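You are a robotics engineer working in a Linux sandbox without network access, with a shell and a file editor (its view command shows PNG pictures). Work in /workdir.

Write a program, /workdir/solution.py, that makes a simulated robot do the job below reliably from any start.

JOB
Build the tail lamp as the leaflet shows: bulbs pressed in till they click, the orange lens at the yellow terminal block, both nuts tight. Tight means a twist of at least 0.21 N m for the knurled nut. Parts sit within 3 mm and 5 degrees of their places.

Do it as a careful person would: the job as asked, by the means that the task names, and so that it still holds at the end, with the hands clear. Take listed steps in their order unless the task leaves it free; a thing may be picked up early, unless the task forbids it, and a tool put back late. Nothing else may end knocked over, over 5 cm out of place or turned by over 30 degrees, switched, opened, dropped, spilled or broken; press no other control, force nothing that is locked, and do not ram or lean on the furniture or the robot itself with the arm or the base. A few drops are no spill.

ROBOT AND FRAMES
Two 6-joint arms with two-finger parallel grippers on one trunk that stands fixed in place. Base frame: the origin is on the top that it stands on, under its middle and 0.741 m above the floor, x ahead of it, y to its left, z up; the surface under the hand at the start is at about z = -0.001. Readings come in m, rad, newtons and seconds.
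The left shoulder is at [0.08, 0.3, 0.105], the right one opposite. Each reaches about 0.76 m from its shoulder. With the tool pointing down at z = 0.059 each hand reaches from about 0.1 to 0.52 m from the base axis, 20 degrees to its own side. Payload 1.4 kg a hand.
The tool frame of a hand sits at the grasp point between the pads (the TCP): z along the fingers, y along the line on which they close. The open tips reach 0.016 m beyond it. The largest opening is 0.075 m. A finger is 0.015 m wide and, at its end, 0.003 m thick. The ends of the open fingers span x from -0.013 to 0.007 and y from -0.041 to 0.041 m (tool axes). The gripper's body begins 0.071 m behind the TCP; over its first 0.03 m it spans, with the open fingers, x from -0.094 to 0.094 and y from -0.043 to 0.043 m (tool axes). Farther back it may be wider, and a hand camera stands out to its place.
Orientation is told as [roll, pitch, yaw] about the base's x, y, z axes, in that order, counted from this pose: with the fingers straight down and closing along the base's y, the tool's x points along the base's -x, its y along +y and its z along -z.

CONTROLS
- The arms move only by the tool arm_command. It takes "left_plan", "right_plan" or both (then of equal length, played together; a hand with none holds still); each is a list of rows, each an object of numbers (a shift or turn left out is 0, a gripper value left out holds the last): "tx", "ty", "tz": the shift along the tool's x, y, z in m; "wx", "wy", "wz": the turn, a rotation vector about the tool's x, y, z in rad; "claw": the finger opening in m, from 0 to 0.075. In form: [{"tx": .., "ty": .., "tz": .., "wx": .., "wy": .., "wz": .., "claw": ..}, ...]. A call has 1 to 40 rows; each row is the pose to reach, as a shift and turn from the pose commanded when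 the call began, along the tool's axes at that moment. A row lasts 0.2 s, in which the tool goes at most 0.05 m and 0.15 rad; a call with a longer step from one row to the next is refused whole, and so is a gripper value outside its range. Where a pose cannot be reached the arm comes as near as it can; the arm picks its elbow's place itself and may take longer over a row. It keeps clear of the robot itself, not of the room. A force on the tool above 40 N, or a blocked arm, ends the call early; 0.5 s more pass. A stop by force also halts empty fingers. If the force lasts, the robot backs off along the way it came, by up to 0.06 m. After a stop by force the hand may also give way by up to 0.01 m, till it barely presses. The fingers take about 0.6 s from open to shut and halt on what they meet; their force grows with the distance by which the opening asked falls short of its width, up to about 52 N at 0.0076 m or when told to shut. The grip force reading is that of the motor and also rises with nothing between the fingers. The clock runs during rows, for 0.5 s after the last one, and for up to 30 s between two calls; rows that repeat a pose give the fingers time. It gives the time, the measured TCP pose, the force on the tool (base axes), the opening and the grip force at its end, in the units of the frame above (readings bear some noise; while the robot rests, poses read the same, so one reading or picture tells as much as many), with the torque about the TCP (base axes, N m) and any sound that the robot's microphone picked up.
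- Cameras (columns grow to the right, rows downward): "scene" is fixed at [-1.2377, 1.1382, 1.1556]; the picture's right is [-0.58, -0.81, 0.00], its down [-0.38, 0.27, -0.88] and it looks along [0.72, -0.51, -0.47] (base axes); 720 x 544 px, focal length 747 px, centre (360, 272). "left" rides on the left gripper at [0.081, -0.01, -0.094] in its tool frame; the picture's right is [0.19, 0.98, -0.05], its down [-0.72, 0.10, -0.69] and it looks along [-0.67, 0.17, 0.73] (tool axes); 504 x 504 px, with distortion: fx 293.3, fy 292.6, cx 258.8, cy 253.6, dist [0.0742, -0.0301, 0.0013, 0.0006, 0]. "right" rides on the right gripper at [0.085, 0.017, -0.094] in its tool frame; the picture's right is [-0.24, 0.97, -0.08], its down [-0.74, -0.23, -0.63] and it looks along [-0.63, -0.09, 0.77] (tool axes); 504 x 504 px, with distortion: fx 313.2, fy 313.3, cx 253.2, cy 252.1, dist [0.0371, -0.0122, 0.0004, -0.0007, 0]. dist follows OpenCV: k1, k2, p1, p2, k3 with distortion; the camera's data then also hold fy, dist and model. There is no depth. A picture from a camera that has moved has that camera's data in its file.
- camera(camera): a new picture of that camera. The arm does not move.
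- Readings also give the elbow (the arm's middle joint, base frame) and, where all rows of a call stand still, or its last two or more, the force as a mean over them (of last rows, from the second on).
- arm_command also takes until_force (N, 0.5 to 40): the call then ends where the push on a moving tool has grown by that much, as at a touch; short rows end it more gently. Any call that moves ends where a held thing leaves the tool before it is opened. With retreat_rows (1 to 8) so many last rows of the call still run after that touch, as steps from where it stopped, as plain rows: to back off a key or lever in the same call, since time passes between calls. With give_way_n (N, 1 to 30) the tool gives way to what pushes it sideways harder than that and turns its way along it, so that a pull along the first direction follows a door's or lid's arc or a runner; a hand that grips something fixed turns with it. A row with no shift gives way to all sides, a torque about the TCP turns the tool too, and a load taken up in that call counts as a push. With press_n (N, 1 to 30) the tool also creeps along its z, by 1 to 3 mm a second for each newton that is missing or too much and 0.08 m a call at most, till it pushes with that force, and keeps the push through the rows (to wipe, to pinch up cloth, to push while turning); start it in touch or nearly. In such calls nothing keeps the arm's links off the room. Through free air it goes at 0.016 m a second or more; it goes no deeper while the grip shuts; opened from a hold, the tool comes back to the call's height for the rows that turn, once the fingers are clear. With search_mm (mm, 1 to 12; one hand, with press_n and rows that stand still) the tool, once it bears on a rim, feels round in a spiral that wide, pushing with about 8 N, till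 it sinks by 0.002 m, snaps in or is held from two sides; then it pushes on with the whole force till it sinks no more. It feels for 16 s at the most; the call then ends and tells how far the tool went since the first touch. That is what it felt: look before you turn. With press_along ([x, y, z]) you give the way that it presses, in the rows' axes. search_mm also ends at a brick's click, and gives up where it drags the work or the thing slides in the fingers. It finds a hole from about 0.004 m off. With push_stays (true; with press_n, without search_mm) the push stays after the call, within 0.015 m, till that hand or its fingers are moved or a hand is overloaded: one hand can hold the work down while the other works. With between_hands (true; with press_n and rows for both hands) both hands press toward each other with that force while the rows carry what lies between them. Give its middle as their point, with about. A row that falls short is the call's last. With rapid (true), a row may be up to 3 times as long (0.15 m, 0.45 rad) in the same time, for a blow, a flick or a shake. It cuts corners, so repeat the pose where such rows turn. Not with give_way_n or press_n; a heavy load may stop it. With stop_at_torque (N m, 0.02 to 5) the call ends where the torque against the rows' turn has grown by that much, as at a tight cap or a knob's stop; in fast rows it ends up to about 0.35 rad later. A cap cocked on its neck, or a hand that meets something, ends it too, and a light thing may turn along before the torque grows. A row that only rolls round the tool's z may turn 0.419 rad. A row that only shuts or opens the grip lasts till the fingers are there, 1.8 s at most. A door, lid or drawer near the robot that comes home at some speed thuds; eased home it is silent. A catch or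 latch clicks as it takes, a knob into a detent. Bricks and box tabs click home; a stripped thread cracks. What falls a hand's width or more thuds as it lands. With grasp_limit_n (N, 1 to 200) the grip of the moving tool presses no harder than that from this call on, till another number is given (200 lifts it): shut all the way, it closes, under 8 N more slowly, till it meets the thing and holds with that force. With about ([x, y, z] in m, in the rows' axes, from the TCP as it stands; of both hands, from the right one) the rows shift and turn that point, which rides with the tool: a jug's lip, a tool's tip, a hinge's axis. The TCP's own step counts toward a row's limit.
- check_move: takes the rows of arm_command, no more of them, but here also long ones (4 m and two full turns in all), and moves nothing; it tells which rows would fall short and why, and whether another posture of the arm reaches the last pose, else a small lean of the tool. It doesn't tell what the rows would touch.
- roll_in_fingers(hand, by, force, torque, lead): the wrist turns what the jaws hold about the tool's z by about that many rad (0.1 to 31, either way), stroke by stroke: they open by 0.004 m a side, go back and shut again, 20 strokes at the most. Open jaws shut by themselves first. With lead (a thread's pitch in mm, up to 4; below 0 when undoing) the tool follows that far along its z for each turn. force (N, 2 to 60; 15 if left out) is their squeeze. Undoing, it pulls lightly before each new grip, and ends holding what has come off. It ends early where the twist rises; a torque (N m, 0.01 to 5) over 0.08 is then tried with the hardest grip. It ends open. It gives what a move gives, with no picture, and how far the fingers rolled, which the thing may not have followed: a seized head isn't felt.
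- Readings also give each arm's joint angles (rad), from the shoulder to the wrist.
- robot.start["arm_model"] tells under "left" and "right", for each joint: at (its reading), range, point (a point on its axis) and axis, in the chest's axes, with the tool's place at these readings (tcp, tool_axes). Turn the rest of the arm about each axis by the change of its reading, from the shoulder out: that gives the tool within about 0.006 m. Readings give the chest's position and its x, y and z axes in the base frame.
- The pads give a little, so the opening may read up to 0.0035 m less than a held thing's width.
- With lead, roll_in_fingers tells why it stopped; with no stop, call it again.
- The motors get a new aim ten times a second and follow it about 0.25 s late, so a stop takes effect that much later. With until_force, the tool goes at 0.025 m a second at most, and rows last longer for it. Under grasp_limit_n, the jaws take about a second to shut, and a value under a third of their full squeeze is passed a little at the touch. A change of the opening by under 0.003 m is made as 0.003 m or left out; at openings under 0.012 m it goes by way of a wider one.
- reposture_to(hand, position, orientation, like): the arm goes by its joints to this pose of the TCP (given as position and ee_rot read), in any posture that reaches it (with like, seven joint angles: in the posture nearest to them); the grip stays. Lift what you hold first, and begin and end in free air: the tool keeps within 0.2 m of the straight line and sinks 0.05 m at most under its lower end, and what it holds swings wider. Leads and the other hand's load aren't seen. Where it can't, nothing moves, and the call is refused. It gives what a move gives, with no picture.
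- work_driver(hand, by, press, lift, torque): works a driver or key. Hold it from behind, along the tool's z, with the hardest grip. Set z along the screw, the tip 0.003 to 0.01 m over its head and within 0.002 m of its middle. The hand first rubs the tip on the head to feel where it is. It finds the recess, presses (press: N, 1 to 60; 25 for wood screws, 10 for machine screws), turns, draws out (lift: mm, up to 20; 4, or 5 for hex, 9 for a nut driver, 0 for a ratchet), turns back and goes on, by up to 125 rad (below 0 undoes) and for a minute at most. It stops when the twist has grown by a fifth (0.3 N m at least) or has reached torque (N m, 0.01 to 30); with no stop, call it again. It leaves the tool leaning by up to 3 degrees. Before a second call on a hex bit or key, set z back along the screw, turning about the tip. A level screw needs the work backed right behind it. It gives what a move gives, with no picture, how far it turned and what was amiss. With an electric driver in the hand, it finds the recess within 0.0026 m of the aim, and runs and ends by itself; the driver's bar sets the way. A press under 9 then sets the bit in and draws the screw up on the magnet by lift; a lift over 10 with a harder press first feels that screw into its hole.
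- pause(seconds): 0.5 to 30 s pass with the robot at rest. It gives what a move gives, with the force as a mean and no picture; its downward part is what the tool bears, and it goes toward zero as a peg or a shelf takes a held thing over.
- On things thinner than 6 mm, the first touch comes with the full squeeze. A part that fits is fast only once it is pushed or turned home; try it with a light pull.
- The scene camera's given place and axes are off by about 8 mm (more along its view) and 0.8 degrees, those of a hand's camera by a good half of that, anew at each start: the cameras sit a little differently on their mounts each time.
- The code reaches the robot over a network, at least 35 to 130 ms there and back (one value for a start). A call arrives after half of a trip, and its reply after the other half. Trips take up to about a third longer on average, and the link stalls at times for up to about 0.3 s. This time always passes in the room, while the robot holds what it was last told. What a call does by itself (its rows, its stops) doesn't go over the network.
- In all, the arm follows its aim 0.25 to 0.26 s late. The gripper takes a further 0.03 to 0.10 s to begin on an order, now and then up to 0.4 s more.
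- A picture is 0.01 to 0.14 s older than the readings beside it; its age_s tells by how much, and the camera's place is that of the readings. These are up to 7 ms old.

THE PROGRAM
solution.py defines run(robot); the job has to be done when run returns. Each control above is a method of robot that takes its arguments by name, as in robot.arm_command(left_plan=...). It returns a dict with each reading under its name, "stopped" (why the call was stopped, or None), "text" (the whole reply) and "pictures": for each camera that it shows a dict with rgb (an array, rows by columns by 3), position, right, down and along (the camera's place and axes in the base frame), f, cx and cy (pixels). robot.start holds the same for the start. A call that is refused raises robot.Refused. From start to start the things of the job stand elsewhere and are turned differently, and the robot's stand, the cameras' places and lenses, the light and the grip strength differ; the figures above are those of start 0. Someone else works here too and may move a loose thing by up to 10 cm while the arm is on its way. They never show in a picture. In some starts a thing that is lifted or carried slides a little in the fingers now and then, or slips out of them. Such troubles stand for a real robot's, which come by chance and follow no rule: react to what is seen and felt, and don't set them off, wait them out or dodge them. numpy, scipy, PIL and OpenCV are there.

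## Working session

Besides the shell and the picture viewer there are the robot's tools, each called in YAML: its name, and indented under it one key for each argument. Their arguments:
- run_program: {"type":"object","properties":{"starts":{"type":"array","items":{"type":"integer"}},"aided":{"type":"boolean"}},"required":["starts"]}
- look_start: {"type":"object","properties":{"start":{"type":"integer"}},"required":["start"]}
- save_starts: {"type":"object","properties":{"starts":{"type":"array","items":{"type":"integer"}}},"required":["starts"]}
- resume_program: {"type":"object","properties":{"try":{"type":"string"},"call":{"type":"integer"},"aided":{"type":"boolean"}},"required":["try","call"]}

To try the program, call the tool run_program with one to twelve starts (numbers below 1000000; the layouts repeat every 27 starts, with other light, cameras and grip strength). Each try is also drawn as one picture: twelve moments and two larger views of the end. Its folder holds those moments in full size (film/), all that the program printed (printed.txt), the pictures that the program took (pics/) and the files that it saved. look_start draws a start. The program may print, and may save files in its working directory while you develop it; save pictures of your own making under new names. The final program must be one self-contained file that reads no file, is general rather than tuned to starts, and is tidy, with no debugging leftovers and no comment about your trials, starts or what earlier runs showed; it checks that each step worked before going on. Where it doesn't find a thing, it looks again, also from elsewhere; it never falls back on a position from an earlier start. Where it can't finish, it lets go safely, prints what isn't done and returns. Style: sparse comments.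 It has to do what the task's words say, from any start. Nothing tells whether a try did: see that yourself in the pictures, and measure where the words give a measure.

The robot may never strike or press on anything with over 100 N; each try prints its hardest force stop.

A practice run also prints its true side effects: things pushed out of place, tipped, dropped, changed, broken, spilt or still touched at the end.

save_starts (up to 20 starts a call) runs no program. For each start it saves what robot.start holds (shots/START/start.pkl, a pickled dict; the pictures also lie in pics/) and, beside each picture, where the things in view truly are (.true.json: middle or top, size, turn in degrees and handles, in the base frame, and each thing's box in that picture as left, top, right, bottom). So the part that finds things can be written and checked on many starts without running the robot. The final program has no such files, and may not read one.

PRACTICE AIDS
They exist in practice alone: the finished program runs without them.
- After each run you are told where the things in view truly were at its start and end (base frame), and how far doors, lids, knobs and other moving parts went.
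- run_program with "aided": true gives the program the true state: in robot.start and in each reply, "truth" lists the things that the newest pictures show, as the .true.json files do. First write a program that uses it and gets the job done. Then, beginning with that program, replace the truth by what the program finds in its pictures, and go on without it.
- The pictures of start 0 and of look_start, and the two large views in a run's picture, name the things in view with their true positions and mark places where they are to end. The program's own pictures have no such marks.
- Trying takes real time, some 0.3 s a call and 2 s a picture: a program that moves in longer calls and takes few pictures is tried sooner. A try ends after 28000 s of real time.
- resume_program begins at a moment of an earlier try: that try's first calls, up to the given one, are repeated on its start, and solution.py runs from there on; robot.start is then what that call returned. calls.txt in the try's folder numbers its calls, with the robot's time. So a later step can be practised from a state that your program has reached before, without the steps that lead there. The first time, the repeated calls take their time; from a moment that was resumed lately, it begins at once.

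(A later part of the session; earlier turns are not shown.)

```bash
cd /workdir && wc -l src/* && cat build.sh && cat src/a_geom.py src/b_shapes.py
```

```text
   95 src/a_geom.py
  245 src/b_shapes.py
  207 src/c_arm.py
  292 src/d_vision.py
  356 src/e_cell.py
  121 src/f_survey.py
 1316 total
#!/bin/bash
cd /workdir; cat src/[a-g]_*.py > solution.py
for f in "$@"; do cat dev/$f.py >> solution.py; done
python3 -m py_compile solution.py
"""Builds the tail lamp: reflector, bulbs, gasket, lenses, bezel, nuts.

The arms first calibrate themselves against the housing. From then on every part is located by
fitting its outline to the hand cameras' pictures: where it lies, in the hand, and in its seat.
"""
import itertools

import cv2
import numpy as np
from numpy.linalg import inv, norm
from scipy.optimize import least_squares
from scipy.spatial.transform import Rotation

cv2.setNumThreads(1)
RNG = np.random.default_rng(0)
MM = 0.001
X, Y, Z = np.eye(3)
FINGERS_DOWN = np.diag([-1.0, 1.0, -1.0])


class Setback(Exception):
    """A step went wrong in a way that another attempt may mend."""


# ---------------------------------------------------------------- geometry

def turn(v):
    return Rotation.from_rotvec(v).as_matrix()


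def about(axis, angle):
    return turn(np.multiply.outer(angle, axis))


def turn_of(R):
    return Rotation.from_matrix(R[..., :3, :3]).as_rotvec()


def unit(v):
    return v / (norm(v, axis=-1, keepdims=True) + 1e-12)


def between(a, b):
    return np.arccos(np.clip((unit(a) * unit(b)).sum(-1), -1, 1))


def swing(a, b):
    """The shortest turn that takes direction a to direction b."""
    return turn(unit(np.cross(a, b + 1e-7 * (X + Y))) * np.asarray(between(a, b))[..., None])


def pose(p=np.zeros(3), R=np.eye(3)):
    p = np.asarray(p, float)
    T = np.zeros(np.broadcast_shapes(p.shape[:-1], R.shape[:-2]) + (4, 4))
    T[..., :3, :3], T[..., :3, 3], T[..., 3, 3] = R, p, 1
    return T


def put(T, P):
    P = np.asarray(P, float)
    if P.ndim == 1:
        return T[..., :3, :3] @ P + T[..., :3, 3]
    return P @ np.swapaxes(T[..., :3, :3], -1, -2) + T[..., None, :3, 3]


def twist(x, pivot):
    """The motion that shifts the pivot by x[:3] and turns about it by x[3:]."""
    R = turn(x[..., 3:])
    return pose(pivot + x[..., :3] - R @ pivot, R)


def twist_of(T, pivot):
    return np.concatenate([put(T, pivot) - pivot, turn_of(T)], -1)


def shifted(T, d):
    return pose(d) @ T


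def line(A, B, step=0.01):
    """Poses on the straight way from A to B, without A."""
    x = twist_of(B @ inv(A), A[:3, 3])
    n = int(max(norm(x[:3]), 0.2 * norm(x[3:])) / step) + 1
    return twist(np.outer(np.arange(1, n + 1) / n, x), A[:3, 3]) @ A


def grid(*axes):
    return np.stack(np.meshgrid(*axes, indexing='ij'), -1).reshape(-1, len(axes))


def to_segment(P, a, b):
    u = np.clip(((P - a) * (b - a)).sum(-1) / ((b - a) ** 2).sum(-1), 0, 1)
    return norm(P - a - u[..., None] * (b - a), axis=-1)


# ---------------------------------------------------------------- shapes, in mm at nominal size

def circle(centre, r):
    a = np.linspace(0, 2 * np.pi, int(10 + 1.1 * r), endpoint=False)
    N = np.c_[np.cos(a), np.sin(a), 0 * a]
    return np.asarray(centre) + r * N, N


def along_rim(N):
    return N[:, [1, 0, 2]] * [-1, 1, 0]


def stroke(a, b, n):
    a, b = np.array(a, float), np.array(b, float)
    return a + np.outer((np.arange(n) + 0.5) / n, b - a), np.tile(unit(b - a), (n, 1))


def joined(pieces):
    return tuple(np.concatenate(column) for column in zip(*pieces))


def span(start, step, low, high):
    step = np.where(np.abs(step) < 1e-9, 1e-9, step)
    a, b = (low - start) / step, (high - start) / step
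    return np.minimum(a, b), np.maximum(a, b)


def chord(start, step, r):
    a, b = (step ** 2).sum(-1) + 1e-12, step @ start
    root = np.sqrt(np.maximum(b * b - a * (start @ start - r * r), 0))
    return (-b - root) / a, (-b + root) / a


def overlap(*spans):
    """Where rays from the eye (0) to their points (1) are inside all of the spans."""
    low, high = np.max([s[0] for s in spans], 0), np.min([s[1] for s in spans], 0)
    return np.maximum(low, 0), np.minimum(high, 1)


def outside(a, b):
    return np.hypot(np.maximum(a, 0), np.maximum(b, 0)) + np.minimum(np.maximum(a, b), 0)


class Drum:
    def __init__(self, r, z0, z1, x=0.0, rims=(0, 1), bore=0.0):
        self.r, self.z, self.c, self.rims, self.bore = r, (z0, z1), np.array([x, 0.0]), rims, bore

    def edges(self, eye):
        d = eye[:2] - self.c
        half = np.arccos(min(1, self.r / (norm(d) + 1e-9)))
        pieces = []
        for a in np.arctan2(d[1], d[0]) + np.array([-half, half]):
            x, y = self.c + self.r * np.array([np.cos(a), np.sin(a)])
            count = int((self.z[1] - self.z[0]) * norm(d) / norm(eye - [*self.c, self.z[0]]) / 2) if half else 0
            pieces.append(stroke((x, y, self.z[0]), (x, y, self.z[1]), count))
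        for end in self.rims:
            for r in filter(None, (self.r, self.bore)):
                P, N = circle([*self.c, self.z[end]], r)
                pieces.append((P, along_rim(N)))
        return joined(pieces)

    def hides(self, eye, P):
        d = P - eye
        low, high = overlap(chord(eye[:2] - self.c, d[:, :2], self.r - 0.2),
                            span(eye[2], d[:, 2], self.z[0] + 0.2, self.z[1] - 0.2))
        return low < high

    def distance(self, P):
        return outside(norm(P[..., :2] - self.c, axis=-1) - self.r,
                       np.maximum(self.z[0] - P[..., 2], P[..., 2] - self.z[1]))


class Ball:
    """A sphere or the cap of one above a floor; with some fullness its outline is that of a barrel."""

    def __init__(self, r, z, floor=-np.inf, fullness=0.0):
        self.r, self.c, self.floor, self.fullness = r, z * Z, floor, fullness

    def edges(self, eye):
        e = eye - self.c
        k = min(self.r / norm(e), 0.99)
        R, N = swing(Z, e), circle(0 * Z, 2 * self.r)[1]
        n = (N * np.sqrt(1 - k * k) + k * Z) @ R.T
        parts = np.c_[norm(n[:, :2], axis=1), np.abs(n[:, 2])] + 1e-9
        power = 2 - self.fullness
        gain = (parts / norm(parts, power, axis=1, keepdims=True)) ** (power - 1) / parts
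        P = self.c + self.r * n * gain[:, [0, 0, 1]]
        keep = P[:, 2] > self.floor
        return P[keep], (along_rim(N) @ R.T)[keep]

    def hides(self, eye, P):
        d = P - eye
        low, high = overlap(chord(eye - self.c, d, self.r - 0.2), span(eye[2], d[:, 2], self.floor + 0.2, 1e9))
        return low < high

    def distance(self, P):
        return np.maximum(norm(P - self.c, axis=-1) - self.r, self.floor - P[..., 2])


class Slab:
    """A flat block with rounded corners and round holes along its middle line."""

    def __init__(self, a, b, z0, z1, corner=0.5, at=(0, 0), holes=(), rims=(0, 1), step=7.0):
        self.half, self.z, self.corner, self.c = np.array([a, b]), (z0, z1), corner, np.array(at, float)
        self.holes, self.rims = holes, rims
        pieces = []
        for sign in (1, -1):
            for p, q in (((a - corner, b, 0), (corner - a, b, 0)), ((a, corner - b, 0), (a, b - corner, 0))):
                length = norm(np.subtract(p, q))
                P, T = stroke(sign * np.array(p), sign * np.array(q), int(length / step + min(length / 8, 4)) + 1)
                pieces.append((P, -along_rim(T)))
        if corner > 4:
            N = circle(0 * Z, 2)[1] @ about(Z, np.pi / 12)
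            pieces.append((np.sign(N) * [a - corner, b - corner, 0] + corner * N, N))
        for x, r in holes:
            P, N = circle(x * X, r)
            pieces.append((P, -N))
        P, self.N = joined(pieces)
        self.P = P + [*at, 0]

    def edges(self, eye):
        ray = eye - self.P - self.z[1] * Z
        wall_px = 290 * (self.z[1] - self.z[0]) * (ray * self.N).sum(1) / (ray ** 2).sum(1)
        pieces = [(self.P[:0], self.N[:0])]
        for end in self.rims:
            facing = (eye[2] > self.z[end]) == bool(end)
            keep = (wall_px > 1.8) | (facing & (wall_px < 0.9))
            pieces.append((self.P[keep] + self.z[end] * Z, along_rim(self.N[keep])))
        return joined(pieces)

    def hides(self, eye, P):
        d = P - eye
        inner = self.half - 0.3 * self.corner - 0.2
        low, high = overlap(*(span(eye[i] - self.c[i], d[:, i], -inner[i], inner[i]) for i in (0, 1)),
                            span(eye[2], d[:, 2], self.z[0] + 0.1, self.z[1] - 0.1))
        hidden = low < high
        ends = eye[:2] - self.c + np.stack([low, high])[..., None] * d[:, :2]
        for x, r in self.holes:
            hidden &= (norm(ends - [x, 0], axis=-1) > r + 0.2).any(0)
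        return hidden

    def distance(self, P):
        q = np.abs(P[..., :2] - self.c) - self.half + self.corner
        return outside(outside(q[..., 0], q[..., 1]) - self.corner,
                       np.maximum(self.z[0] - P[..., 2], P[..., 2] - self.z[1]))


SOCKETS, STUDS = (-56.0, 0.0, 56.0), (-112.0, 112.0)
DECK, STUD_TOP, BOARD = 25.0, 55.0, 8.0
GLASS, GLASS_R = 25.7, 11.0
LEAFLET_LEAN = np.radians(60)
BLOCK = np.array([-82.5, -38.0, 20.0])


def plate(thickness, window):
    holes = [(x, window) for x in SOCKETS] + [(x, 3.25) for x in STUDS]
    return [Slab(128, 28, 0, thickness, 8.5, holes=holes)]


SHAPES = {
    'housing': [Slab(131, 30, 0, DECK, 8.4, holes=[(x, 7.45) for x in SOCKETS], rims=(1,))]
               + [Drum(2.85, DECK, STUD_TOP - 1.5, x, rims=()) for x in STUDS],
    'block': [Slab(16.5, 8, 3, BLOCK[2], at=BLOCK[:2], rims=()), Slab(13, 3, 9, 12, at=(BLOCK[0], -49), rims=())],
    'board': [Slab(204.3, 124.3, 0, 0.3, rims=(1,), step=9), Slab(210, 130, -BOARD, 0, rims=())]
             + [Slab(13.5, 13.5, 0, 9, at=(-110, y), rims=()) for y in (-55, 0, 55)],
    'leaflet': [Slab(a, b, -3, 0, at=(0, y), rims=(1,), step=20)
                for a, b, y in ((210, 151, 151), (67.5, 132, 142), (204, 44, 142))],
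    'reflector': plate(4, 9),
    'gasket': plate(6, 21),
    'bezel': plate(4.7, 21.2),
    'lens': [Drum(20.3, 0, 6.5, rims=(0,)), Drum(24.5, 6.5, 9), Drum(20.5, 9, 22), Ball(38, -10, 22)],
    'bulb': [Drum(7, 0, 16, rims=(0,)), Ball(GLASS_R, GLASS, fullness=0.3)],
    'glass': [Ball(GLASS_R, 0)],
    'nut': [Drum(8, 0, 5.5, rims=(0,)), Drum(13, 5.5, 16, bore=2.8)],
}
MIDDLE_AND_REACH = {'housing': (20, 140), 'block': (20, 115), 'board': (0, 250), 'leaflet': (0, 380),
                    'reflector': (2, 132), 'gasket': (3, 132), 'bezel': (2, 132),
                    'lens': (14, 27), 'bulb': (GLASS, 27), 'glass': (0, 12), 'nut': (10, 16)}
PLATES = ('reflector', 'gasket', 'bezel')
LOAD_BALLS = {'lens': np.array([(x, y, 12, 14) for x in (-9, 9) for y in (-9, 9)]), 'nut': np.array([(0, 0, 8, 15)]),
              'bulb': np.array([(0, 0, GLASS, GLASS_R), (0, 0, 6, 9)]),
              **dict.fromkeys(PLATES, grid(np.linspace(-122, 122, 13), (-22, 0, 22), (3,), (7,)))}


class Thing:
    def __init__(self, kind, T, k, name=None):
        self.kind, self.T, self.k, self.name = kind, T, k, name or kind
        self.shape = SHAPES[kind]

    def at(self, P):
        return put(self.T, np.asarray(P) * self.k)

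    def local(self, P):
        return (P - self.T[:3, 3]) @ self.T[:3, :3] / self.k

    @property
    def pivot(self):
        return self.at(MIDDLE_AND_REACH[self.kind][0] * Z)

    @property
    def reach(self):
        return MIDDLE_AND_REACH[self.kind][1] * self.k

    @property
    def axis(self):
        return self.T[:3, 2]

    def hides(self, eye, P):
        eye, P = self.local(eye), self.local(P)
        return np.any([part.hides(eye, P) for part in self.shape], 0)

    def edges(self, eye):
        P, tangent = joined([part.edges(self.local(eye)) for part in self.shape])
        P = self.at(P)
        seen = ~self.hides(eye, P)
        return P[seen], tangent[seen] @ self.T[:3, :3].T

    def distance(self, P):
        P = self.local(P)
        return self.k * np.min([part.distance(P) for part in self.shape], 0)


# The hand, in mm in the tool's frame; a finger's y counts outward from its pad.
TIP = 0.016
FINGER_SECTIONS = [(16.5, -5, 3), (-6, -23, 6.5), (-30, -50, 17), (-44, -76, 24), (-51, -93, 29), (-63, -93, 29)]
FINGER_BALLS = np.array(
    [(x, 1.5, 14.5, 1.6) for x in (5.5, 1.5, -3)] + [(x, 2, 9, 2.2) for x in (5, -1, -7)]
    + [(x, 2.5, 2, 2.7) for x in (4.5, -4, -12.5)] + [(x, 3, -7, 3.5) for x in (4, -8, -20)]
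    + [(x, 5.5, -19, 6) for x in (2, -13, -28)] + [(x, 9, -35, 10) for x in (-2, -23, -44)]
    + [(x, y, -56, 8) for x in (0, -30, -60, -86) for y in (6, 21)])
BODY_BALLS = np.array([(x, y, -75, 13) for x in (-4, -40, -76) for y in (-31, 0, 31)]
                      + [(-44, 0, z, 33) for z in (-105, -135, -170)] + [(10, 0, -121, 12), (45, 0, -116, 14)])


def hand_balls(gap):
    fingers = [(FINGER_BALLS * MM + [0, gap / 2, 0, 0]) * [1, side, 1, 1] for side in (1, -1)]
    return np.vstack(fingers + [BODY_BALLS * MM])


def hand_hulls(gap):
    rings = [grid((7.3, x), (0, y), (z,)) * MM + gap / 2 * Y for z, x, y in FINGER_SECTIONS]
    hulls = [np.vstack(pair) * [1, side, 1] for pair in zip(rings, rings[1:]) for side in (1, -1)]
    return hulls + [grid((11, -90), (-48, 48), (-60, -87)) * MM]
```

```bash
cd /workdir && cat src/c_arm.py src/d_vision.py
```

```text
# ---------------------------------------------------------------- one arm

class Arm:
    """Kinematics and motion. Joint angles are as the motors read them; poses are the calibrated ones."""
    JOINTS = [0, 1, 3, 4, 5, 6]
    SQUARE = np.array([0, 0, 1, 1, 1, 0]) * np.pi / 2
    FRICTION = np.array([6, 11, 10, 8, 8, 7]) * 1e-3  # how far a joint trails its aim
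    SCATTER = 0.002
    SAG = np.array([0, 0.7, 1.5, 4.1, 5.5, 0]) * 1e-3  # rad per N m that the motors don't see
    PLAY_UNDER_WEIGHT = np.array([0, 4.5, 0, 1.9, 2.6, 0]) * 1e-3
    PLAY = np.array([2.8, 0.7, 0.2, 0.4, 0.9, 1.0]) * 1e-3

    def __init__(self, robot, side):
        self.robot, self.side = robot, side
        start = robot.start
        model = start['arm_model'][side]
        self.limits = np.array(model['range'])[self.JOINTS]
        self.measure_links(model, np.array(start['chest position']))
        self.read(start)
        self.aim, self.play = self.q.copy(), np.zeros(6)
        self.mount = inv(self.reading) @ View(start['pictures'][side]).T
        self.stand, self.offset = np.eye(4), np.zeros(6)
        self.mask_margin = 14
        self.held = self.grip = None

    def measure_links(self, model, chest):
        T, points, axes = np.eye(4), [], []
        for j, angle in zip(self.JOINTS, self.SQUARE):
            point, axis = model['point'][j] + chest, unit(np.array(model['axis'][j]))
            points.append(put(T, point))
            axes.append(T[:3, :3] @ axis)
            T = T @ twist(np.r_[0, 0, 0, axis * (angle - model['at'][j])], point)
        self.points, self.axes = np.array(points), np.round(axes)
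        self.home = pose(put(T, model['tcp'] + chest), FINGERS_DOWN)
        self.points[4] = self.points[5] = [points[5][0], points[5][1], points[4][2]]
        self.base = self.points[0] * [1, 1, 0]

    def links(self, q):
        T, frames = np.eye(4), []
        for j in range(6):
            R = about(self.axes[j], q[..., j] - self.SQUARE[j])
            T = T @ pose(self.points[j] - R @ self.points[j], R)
            frames.append(T)
        return frames

    def forward(self, q):
        return self.links(q)[5] @ self.home

    def jacobian(self, q, point):
        frames = self.links(q)
        axes = np.array([T[:3, :3] @ a for T, a in zip(frames, self.axes)])
        points = np.array([put(T, p) for T, p in zip(frames, self.points)])
        return np.vstack([np.cross(axes, point - points).T, axes.T])

    def inverse(self, T):
        M = T @ inv(self.home)
        shoulder, elbow, wrist, hub = (complex(p[0], -p[2]) for p in self.points[1:5] - self.base)
        w = put(M, self.points[4]) - self.base
        heading = np.arctan2(w[..., 1], w[..., 0])
        R = about(Z, -heading) @ M[..., :3, :3]
        pitch = np.arctan2(R[..., 0, 2], R[..., 2, 2])
        goal = np.hypot(w[..., 0], w[..., 1]) - 1j * w[..., 2] - (hub - wrist) * np.exp(1j * pitch) - shoulder
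        upper, fore = elbow - shoulder, wrist - elbow
        cosine = (abs(goal) ** 2 - abs(upper) ** 2 - abs(fore) ** 2) / (2 * abs(upper * fore))
        bend = np.arccos(np.clip(cosine, -1, 1)) - np.angle(fore / upper)
        lean = np.angle(goal / (upper + fore * np.exp(1j * bend)))
        angles = [heading, lean, bend, pitch - lean - bend, -np.arcsin(np.clip(R[..., 1, 2], -1, 1)),
                  np.arctan2(R[..., 1, 0], R[..., 1, 1])]
        return np.stack(angles, -1) * self.axes.sum(1) + self.SQUARE

    def sag(self, q):
        frames = self.links(q)
        P = [put(T, p) for T, p in zip(frames, self.points)]
        masses = [(0, P[0]), (1.3, (P[1] + P[2]) / 2), (1.0, (P[2] + P[3]) / 2), (0.45, (P[3] + P[4]) / 2),
                  (0.4, P[5]), (0.8, put(frames[5] @ self.home, [-0.04, 0, -0.1]))]
        moments = [np.cross(sum(m * (at - P[j]) for m, at in masses[j:]), -9.81 * Z) for j in range(6)]
        torque = np.stack([(T[..., :3, :3] @ a * M).sum(-1) for T, a, M in zip(frames, self.axes, moments)], -1)
        return self.SAG * torque + self.PLAY_UNDER_WEIGHT * np.tanh(torque / 0.1)

    def tool_at(self, q):
        return self.stand @ self.forward(q + self.offset + self.sag(q))

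    def joints_for(self, T):
        q = self.inverse(inv(self.stand) @ T) - self.offset
        return q - self.sag(q)

    @property
    def tool(self):
        return self.tool_at(self.q + self.play)

    def leeway(self, q):
        """The least room that a joint has to its end, or the elbow to being straight."""
        low = np.maximum(self.limits[:, 0], [-9, -9, 0.42, -9, -9, -9])
        return np.minimum(q - low, self.limits[:, 1] - q).min(-1)

    def balls(self, q, gap):
        """Centres and radii of balls that stand for the hand and the arm; the camera's comes first."""
        frames = [self.stand @ T for T in self.links(q + self.offset + self.sag(q))]
        hand = np.vstack([[*put(self.mount, -0.013 * Z), 0.019], hand_balls(gap)])
        shoulder, elbow, wrist, hub = self.points[1:5]
        steps = np.linspace(0, 1, 6)[:, None]
        arm = [put(frames[1], shoulder + steps * (elbow - shoulder)),
               put(frames[2], wrist + steps * (elbow - wrist) * X), put(frames[3], [hub + 0.06 * X, wrist + 0.04 * X])]
        centres = np.concatenate([put(frames[5] @ self.home, hand[:, :3])] + arm, -2)
        return centres, np.r_[hand[:, 3], np.full(14, 0.042)]

    def read(self, reply):
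        self.reply = reply
        value = lambda name: np.array(reply[f'{self.side}_{name}'], float)
        self.reading = pose(value('position'), Rotation.from_euler('xyz', value('ee_rot')).as_matrix() @ FINGERS_DOWN)
        self.q = self.inverse(self.reading)
        self.gap, self.force = float(value('finger_gap')), value('contact_force')

    def note(self, reply):
        self.read(reply)
        if self.held:
            self.held.T = self.tool @ self.grip
        return reply

    def rows(self, aims):
        relative = inv(self.forward(self.aim)) @ self.forward(np.array(aims))
        keys = ('tx', 'ty', 'tz', 'wx', 'wy', 'wz')
        return [dict(zip(keys, row)) for row in np.c_[relative[:, :3, 3], turn_of(relative)].round(7).tolist()]

    def command(self, rows, **options):
        return self.note(self.robot.arm_command(**{self.side + '_plan': rows}, **options))

    def send(self, aims, claw=None, **options):
        """Runs the joint aims as rows, and tells whether all of them were carried out."""
        for first in range(0, len(aims), 40):
            part = aims[first:first + 40]
            rows = [row if claw is None else dict(row, claw=float(claw)) for row in self.rows(part)]
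            reply = self.command(rows, **options)
            if reply['stopped'] or 'out of reach' in reply['text']:
                self.aim = self.q.copy()
                return False
            self.aim = np.array(part[-1])
            self.play = -self.PLAY * np.tanh((self.aim - self.q) / 0.003)
        return True

    def paced(self, way, speed):
        """Joint waypoints spaced out into rows that start and end gently."""
        way = np.vstack([self.q, way])
        dense = np.vstack([np.linspace(a, b, 8, endpoint=False) for a, b in zip(way, way[1:])] + [way[-1]])
        T = self.forward(dense)
        effort = np.maximum(norm(np.diff(T[:, :3, 3], axis=0), axis=1) / (0.2 * speed),
                            norm(turn_of(inv(T[:-1]) @ T[1:]), axis=1) / 0.1)
        effort = np.r_[0, np.cumsum(effort + 1e-9)]
        count = int(effort[-1]) + 3
        pace = np.minimum(np.minimum(np.arange(count), np.arange(count)[::-1]) + 1, 3)
        marks = np.cumsum(pace) / pace.sum() * effort[-1]
        return np.array([np.interp(marks, effort, dense[:, j]) for j in range(6)]).T

    def follow(self, way, speed=0.15, claw=None, free=True, **options):
        """Moves through joint waypoints, each joint's aim leading by what its friction takes."""
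        path = self.paced(way, speed)
        lead, aims = np.zeros(6), []
        for before, q in zip(np.vstack([self.q, path]), path):
            lead = np.clip(lead + 2 * (q - before), -self.FRICTION, self.FRICTION)
            aims.append(q + lead)
        slack = int(np.abs(self.aim - self.q).max() / 0.03)
        aims = list(np.linspace(self.aim, self.q, slack + 1)[1:]) + aims
        done = self.send(aims, claw, **options)
        if done and free:
            sliding = np.abs(lead) >= self.FRICTION
            excess = self.q - self.aim - np.clip(self.q - self.aim, -self.FRICTION, self.FRICTION)
            miss = np.where(sliding, self.q - path[-1], excess)
            self.aim += miss - 0.6 * np.clip(miss, -0.005, 0.005)
        return done

    def glide(self, T, speed=0.06, **options):
        way = self.joints_for(line(self.tool, T))
        if self.leeway(way[-1]) < 0:
            raise Setback('a pose is out of reach')
        return self.follow(way, speed, **options)

    def settle(self, T, points, across=0.4 * MM, height=0.8 * MM, angle=0.015, tries=12, free=True):
        """Nudges as few joints as will do, till points that ride with the tool are where T has them."""
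        weights = 1 / np.r_[np.tile([across, across, height], len(points)), [angle] * 3]
        extra = np.zeros(6)
        for attempt in range(tries + 1):
            now = put(self.tool, points)
            miss = weights * np.r_[(put(T, points) - now).ravel(), turn_of(T @ inv(self.tool))]
            if norm(miss.reshape(-1, 3), axis=1).max() < 1 or attempt == tries:
                return attempt < tries
            jacobians = [self.jacobian(self.q + self.offset, p) for p in now]
            J = weights[:, None] * np.vstack([j[:3] for j in jacobians] + [jacobians[0][3:]])
            options = []
            for use in itertools.islice(itertools.product((0, 1), repeat=6), 1, None):
                A = J * use
                step = np.linalg.solve(A.T @ A + 200 * np.eye(6), A.T @ miss)
                options.append((((A @ step - miss) ** 2).sum() + 0.4 * ((A * self.SCATTER) ** 2).sum(), step))
            step = min(options, key=lambda option: option[0])[1]
            way = np.sign(step)
            extra = np.where(extra * way > 0, extra, 0)
            before = self.q
            self.send([before + step + way * (self.FRICTION - 0.5 * self.SCATTER) + extra])
            moved = self.q - before
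            stuck = (way != 0) & (moved * way < 0.0008)
            extra = np.clip(np.where(stuck, extra + 0.001 * way, 0), -0.005, 0.005)
            if free:
                self.aim += np.where(stuck, -0.0007 * way, 0.35 * (moved - step))

    def fingers(self, gap, force=200):
        self.command([dict(claw=float(np.clip(gap, 0, 0.075)))] * 2, grasp_limit_n=force)


# ---------------------------------------------------------------- pictures

def greenness(rgb):
    return np.log((rgb[..., 1] + 10) / (rgb[..., 0] + 10))


def looks(tint, rgb):
    r, g, b = np.moveaxis(rgb, -1, 0)
    value = rgb.max(-1)
    saturation, warmth = 1 - (rgb.min(-1) + 1) / (value + 1), (g - b) / np.maximum(r - b, 1)
    return {'white': (saturation < 0.3) & (value > 80),
            'red': (r == value) & (saturation > 0.45) & (warmth < 0.22),
            'orange': (saturation > 0.45) & (warmth > 0.25) & (warmth < 0.9),
            'brass': (saturation > 0.3) & (warmth > 0.3) & (warmth < 1.4),
            'cork': (saturation > 0.3) & (warmth > 0.2) & (warmth < 0.9) & (value > 75),
            'black': (saturation < 0.3) | (value < 75)}[tint]


class View:
    """One picture with its camera. T takes camera coordinates to the base frame."""
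    BINS = 8

    def __init__(self, picture):
        self.rgb = np.ascontiguousarray(picture['rgb'])
        self.focal = np.array([picture['f'], picture.get('fy', picture['f'])])
        self.centre = np.array([picture['cx'], picture['cy']]) - 0.5
        self.distortion = [float(v) for v in picture.get('dist', np.zeros(5))]
        axes = np.column_stack([picture['right'], picture['down'], picture['along']])
        self.T = pose(picture['position'], Rotation.from_matrix(axes).as_matrix())
        self.image = cv2.GaussianBlur(self.rgb.astype(np.float32), (0, 0), 0.7)
        self.free = np.zeros(self.rgb.shape[:2], np.uint8)
        self.free[3:-3, 3:-3] = 1
        self.maps, self.distances = {}, None

    @property
    def eye(self):
        return self.T[:3, 3]

    pivot = eye

    def lens(self, C):
        depth = np.maximum(C[..., 2], 1e-3)
        x, y = C[..., 0] / depth, C[..., 1] / depth
        k1, k2, p1, p2, k3 = self.distortion
        r = np.minimum(x * x + y * y, 2.2)
        gain = 1 + r * (k1 + r * (k2 + r * k3)) + 2 * np.clip(p1 * y + p2 * x, -0.01, 0.01)
        return np.stack([x * gain + p2 * r, y * gain + p1 * r], -1) * self.focal + self.centre

    def project(self, P):
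        return self.lens((P - self.eye) @ self.T[:3, :3])

    def cells(self, uv):
        rows, columns = self.free.shape
        return np.clip(uv[..., 1] + 0.5, 0, rows - 1).astype(int), np.clip(uv[..., 0] + 0.5, 0, columns - 1).astype(int)

    def sees(self, P):
        return (self.free[self.cells(self.project(P))] > 0) & ((P - self.eye) @ self.T[:3, 2] > 0.02)

    def colours(self, uv):
        uv = uv.astype(np.float32)
        flat = uv.reshape(-1, uv.shape[-2], 2)
        return cv2.remap(self.image, flat, None, cv2.INTER_LINEAR, borderMode=cv2.BORDER_REPLICATE).reshape(
            uv.shape[:-1] + (3,))

    def blank(self, P, margin):
        """Leaves out what the convex hull of the points covers."""
        P = P[(P - self.eye) @ self.T[:3, 2] > 0.02]
        if len(P) > 2:
            hull = cv2.convexHull(np.clip(self.project(P), -3000, 3000).round().astype(np.int32))
            cv2.fillConvexPoly(self.free, hull, 0)
            cv2.polylines(self.free, [hull], True, 0, 2 * margin)

    def edge_distances(self):
        if self.distances is None:
            root = 16 * np.sqrt(cv2.GaussianBlur(self.image, (0, 0), 0.7) + 8)
            gx, gy = (cv2.Sobel(root, cv2.CV_32F, *order, scale=0.125) for order in ((1, 0), (0, 1)))
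            xx, yy, xy = (cv2.transform(a * b, np.ones((1, 3))) for a, b in ((gx, gx), (gy, gy), (gx, gy)))
            normal, strength = 0.5 * np.arctan2(2 * xy, xx - yy), np.sqrt(xx + yy)
            floor = max(2.0, 3.0 * float(np.percentile(strength[::4, ::4], 30)))
            parts = [(20 * strength * f(normal)).astype(np.int16) for f in (np.cos, np.sin)]
            found = cv2.Canny(*parts, 20 * floor, 34 * floor, L2gradient=True) > 0
            slot = np.floor(normal / np.pi * self.BINS).astype(int) % self.BINS
            self.distances = np.array([np.minimum(8 * cv2.distanceTransform(
                np.uint8(~(found & ((slot == b) | (slot == (b - 1) % self.BINS)))), cv2.DIST_L2, 3), 255)
                for b in range(self.BINS)], np.uint8)
        return self.distances

    def edge_map(self, blur):
        """For each edge direction: how near an edge is, less what chance would give round about."""
        if blur not in self.maps:
            table = (120 * np.exp(-0.5 * (np.arange(256) / 8 / blur) ** 2)).astype(np.uint8)
            size = int(16 + 10 * blur)
            near = [cv2.LUT(d, table) for d in self.edge_distances()]
            self.maps[blur] = np.array([m.view(np.int8) - cv2.blur(m, (size, size)).view(np.int8) for m in near])
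        return self.maps[blur]

    def normals(self, P, tangent):
        uv = self.project(P)
        t = unit(self.project(P + 2e-4 * tangent) - uv)
        return uv, np.stack([-t[..., 1], t[..., 0]], -1)

    def evidence(self, uv, normal, blur):
        slot = np.round(np.arctan2(normal[..., 1], normal[..., 0]) / np.pi * self.BINS).astype(int) % self.BINS
        cells = self.cells(uv)
        return self.edge_map(blur)[(slot, *cells)] * self.free[cells] / 120

    def match(self, P, tangent, reach, green_inside=False):
        """The likeliest picture edge across each model point: its place, normal and weight."""
        uv, normal = self.normals(P, tangent)
        steps = np.arange(-reach - 1, reach + 1.01, 0.5)
        across = uv[:, None] + normal[:, None] * steps[:, None]
        sideways = normal[:, None, ::-1] * [1, -1]
        profile = sum(self.colours(across + k * sideways) for k in (-1, 0, 1)) / 3
        slope = norm(profile[:, 2:] - profile[:, :-2], axis=2)
        slope *= 8 / np.sqrt(profile.mean((1, 2)) + 8)[:, None]
        inner = slope[:, 1:-1]
        merit = np.sqrt(inner) * np.exp(-0.8 * (steps[2:-2] / reach) ** 2)
        merit *= (inner >= slope[:, :-2]) & (inner > slope[:, 2:]) & (inner > 2)
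        if green_inside:
            green = greenness(profile)
            merit *= green[:, :-4] - green[:, 4:] > 0.08
        best, rows = merit.argmax(1), np.arange(len(P))
        a, b, c = (slope[rows, best + i] for i in range(3))
        found = merit[rows, best] > 0
        shift = np.where(found, steps[best + 2] + 0.25 * (a - c) / np.minimum(a - 2 * b + c, -1e-6), 0)
        return uv + normal * shift[:, None], normal, found * np.minimum(b / 6, 1)


def unhidden(view, P, things):
    keep = np.ones(len(P), bool)
    if len(P):
        middle = P.mean(0)
        spread = norm(P - middle, axis=1).max()
        for thing in things:
            if to_segment(thing.pivot, view.eye, middle) < thing.reach + spread:
                keep &= ~thing.hides(view.eye, P)
    return keep


def outline(thing, view, scene):
    P, tangent = thing.edges(view.eye)
    keep = view.sees(P)
    P, tangent = P[keep], tangent[keep]
    keep = unhidden(view, P, [other for other in scene if other is not thing])
    return P[keep], tangent[keep]


def support(thing, views, scene):
    """The share of the thing's visible outline that the pictures bear out, and its number of points."""
    good = count = 0
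    for view in views:
        P, tangent = outline(thing, view, scene)
        if len(P):
            target, normal, weight = view.match(P, tangent, 2, thing.kind == 'board')
            good += (np.minimum(1.5 * weight, 1) * (np.abs(((view.project(P) - target) * normal).sum(1)) < 0.9)).sum()
            count += len(P)
    return good / (count + 4), count


def tint_share(tint, P, views, scene):
    """For each point: the share of the views showing it in which it has that tint, and their number."""
    votes = counts = np.zeros(len(P))
    for view in views:
        shown = view.sees(P)
        shown[shown] = unhidden(view, P[shown], scene)
        votes, counts = votes + shown * looks(tint, view.image[view.cells(view.project(P))]), counts + shown
    return votes / np.maximum(counts, 1), counts


def spread(shift, rise, tilt, yaw):
    return np.diag([shift, shift, rise, tilt, tilt, yaw]) ** 2 + 1e-12 * np.eye(6)


def fit(things, views, scene, doubts, reaches=(5, 3, 2, 1.5), noise=0.7):
    """Moves the things and cameras named in doubts, within their covariances, so that outlines meet edges.

    Returns the covariance that is left for each.
    """
    slots = {body: slice(6 * i, 6 * i + 6) for i, body in enumerate(doubts)}
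    priors = {body: (inv(body.T), body.pivot.copy(), inv(doubt)) for body, doubt in doubts.items()}
    for stage, reach in enumerate(reaches):
        if stage % 2 == 0:
            outlines = [(thing, view, *outline(thing, view, scene)) for thing in things for view in views]
            outlines = [(thing, view, thing.local(P), T @ thing.T[:3, :3]) for thing, view, P, T in outlines if len(P)]
        matches = [view.match(thing.at(P), T @ thing.T[:3, :3].T, reach, thing.kind == 'board')
                   for thing, view, P, T in outlines]
        for _ in range(3):
            A, b = np.zeros((6 * len(slots),) * 2), np.zeros(6 * len(slots))
            for body, (back, pivot, weight) in priors.items():
                A[slots[body], slots[body]] += weight
                b[slots[body]] -= weight @ twist_of(body.T @ back, pivot)
            for (thing, view, local, _), (target, normal, weight) in zip(outlines, matches):
                P = thing.at(local)
                values = ((view.project(P + 1e-5 * np.eye(4, 3)[:, None]) - target) * normal).sum(-1)
                miss, slope = values[3], (values[:3] - values[3]).T / 1e-5
                weight = weight / (1 + (miss / max(0.45, reach / 4)) ** 2) ** (1 + (reach <= 2)) / noise ** 2
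                blocks = [(slots[body], sign * np.c_[slope, np.cross(P - body.pivot, slope)])
                          for body, sign in ((thing, 1), (view, -1)) if body in slots]
                for rows, J in blocks:
                    b[rows] -= J.T @ (weight * miss)
                    for columns, K in blocks:
                        A[rows, columns] += J.T @ (weight[:, None] * K)
            step = np.linalg.solve(A, b)
            for body, slot in slots.items():
                body.T = twist(step[slot], body.pivot) @ body.T
    covariance = inv(A)
    return {body: covariance[slot, slot] for body, slot in slots.items()}


def rate(motions, outlines, blur):
    """How well the outlines would meet picture edges after each of the motions."""
    total = np.zeros(len(motions))
    for view, P, tangent in outlines:
        thin = len(P) // 90 + 1
        P, tangent = P[::thin], tangent[::thin]
        for first in range(0, len(motions), 2000):
            M = motions[first:first + 2000]
            uv, normal = view.normals(put(M, P), tangent @ np.swapaxes(M[:, :3, :3], 1, 2))
            total[first:first + 2000] += thin * view.evidence(uv, normal, blur).sum(1)
    return total


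def peaks(places, scores, apart, count):
    order, chosen = np.argsort(-scores)[:4000], []
    while len(order) and len(chosen) < count:
        chosen.append(order[0])
        order = order[norm(places[order] - places[order[0]], axis=1) > apart]
    return chosen


def likely_motions(things, views, scene, doubt, pivot, draws=2500, count=5):
    """Random search for the common motions of the things that bring them onto picture edges."""
    outlines = []
    for view in views:
        P, tangent = joined([thing.edges(view.eye) for thing in things])
        uv = view.project(P)
        keep = (np.abs(uv - view.centre) < view.centre + 40).all(1)
        keep &= unhidden(view, P, scene)
        if keep.any():
            outlines.append((view, P[keep], tangent[keep]))
    root = np.linalg.cholesky(doubt)
    x = RNG.normal(size=(draws, 6)) @ root.T
    marks = things[0].pivot + things[0].reach * np.vstack([np.eye(3), -np.eye(3)])
    places = views[0].project(put(twist(x, pivot), marks)).reshape(draws, -1)
    found = []
    for best in x[peaks(places, rate(twist(x, pivot), outlines, 4), 16, count)]:
        for size, blur in ((0.3, 4), (0.15, 4), (0.1, 1.5), (0.05, 1.5)):
            near = best + size * np.r_[np.zeros((1, 6)), RNG.normal(size=(120, 6))] @ root.T
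            best = near[rate(twist(near, pivot), outlines, blur).argmax()]
        found.append(twist(best, pivot))
    return found


def best_fit(thing, starts, views, scene, doubt):
    """Fits the thing from each start, leaves it at the best result and returns its support."""
    results = []
    for thing.T in starts:
        fit([thing], views, scene, {thing: doubt})
        share, count = support(thing, views, scene)
        results.append(((share - 0.25) * count, share, thing.T))
    _, share, thing.T = max(results, key=lambda result: result[0])
    return share


def track(thing, views, scene, doubt, **search):
    others = [other for other in scene if other is not thing]
    motions = likely_motions([thing], views, others, doubt, thing.pivot, **search)
    return best_fit(thing, [thing.T] + [M @ thing.T for M in motions], views, scene, doubt)


def sweep(thing, places, views, scene, blur, tile=0.06):
    """How well the thing, turned as it is, would meet picture edges with its origin at each of the places."""
    scores, counts, start = np.zeros(len(places)), np.zeros(len(places)), thing.T
    tiles = np.floor(places[:, :2] / tile) @ [1000, 1]
    for key in np.unique(tiles):
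        members = np.flatnonzero(tiles == key)
        middle = places[members].mean(0)
        thing.T = pose(middle, start[:3, :3])
        for view in views:
            if not view.sees(places[members]).any() and thing.reach < tile:
                continue
            P, tangent = thing.edges(view.eye)
            thin = len(P) // (40 if thing.reach < 0.05 else 90) + 1
            P, normal = P[::thin], view.normals(P[::thin], tangent[::thin])[1]
            shown = members[unhidden(view, places[members] - middle + thing.pivot, scene)]
            uv = view.project(P + (places[shown] - middle)[:, None])
            scores[shown] += view.evidence(uv, normal, blur).sum(1) / len(P)
            counts[shown] += view.free[view.cells(uv)].mean(1)
    thing.T = start
    return scores / (counts + 0.7)
```

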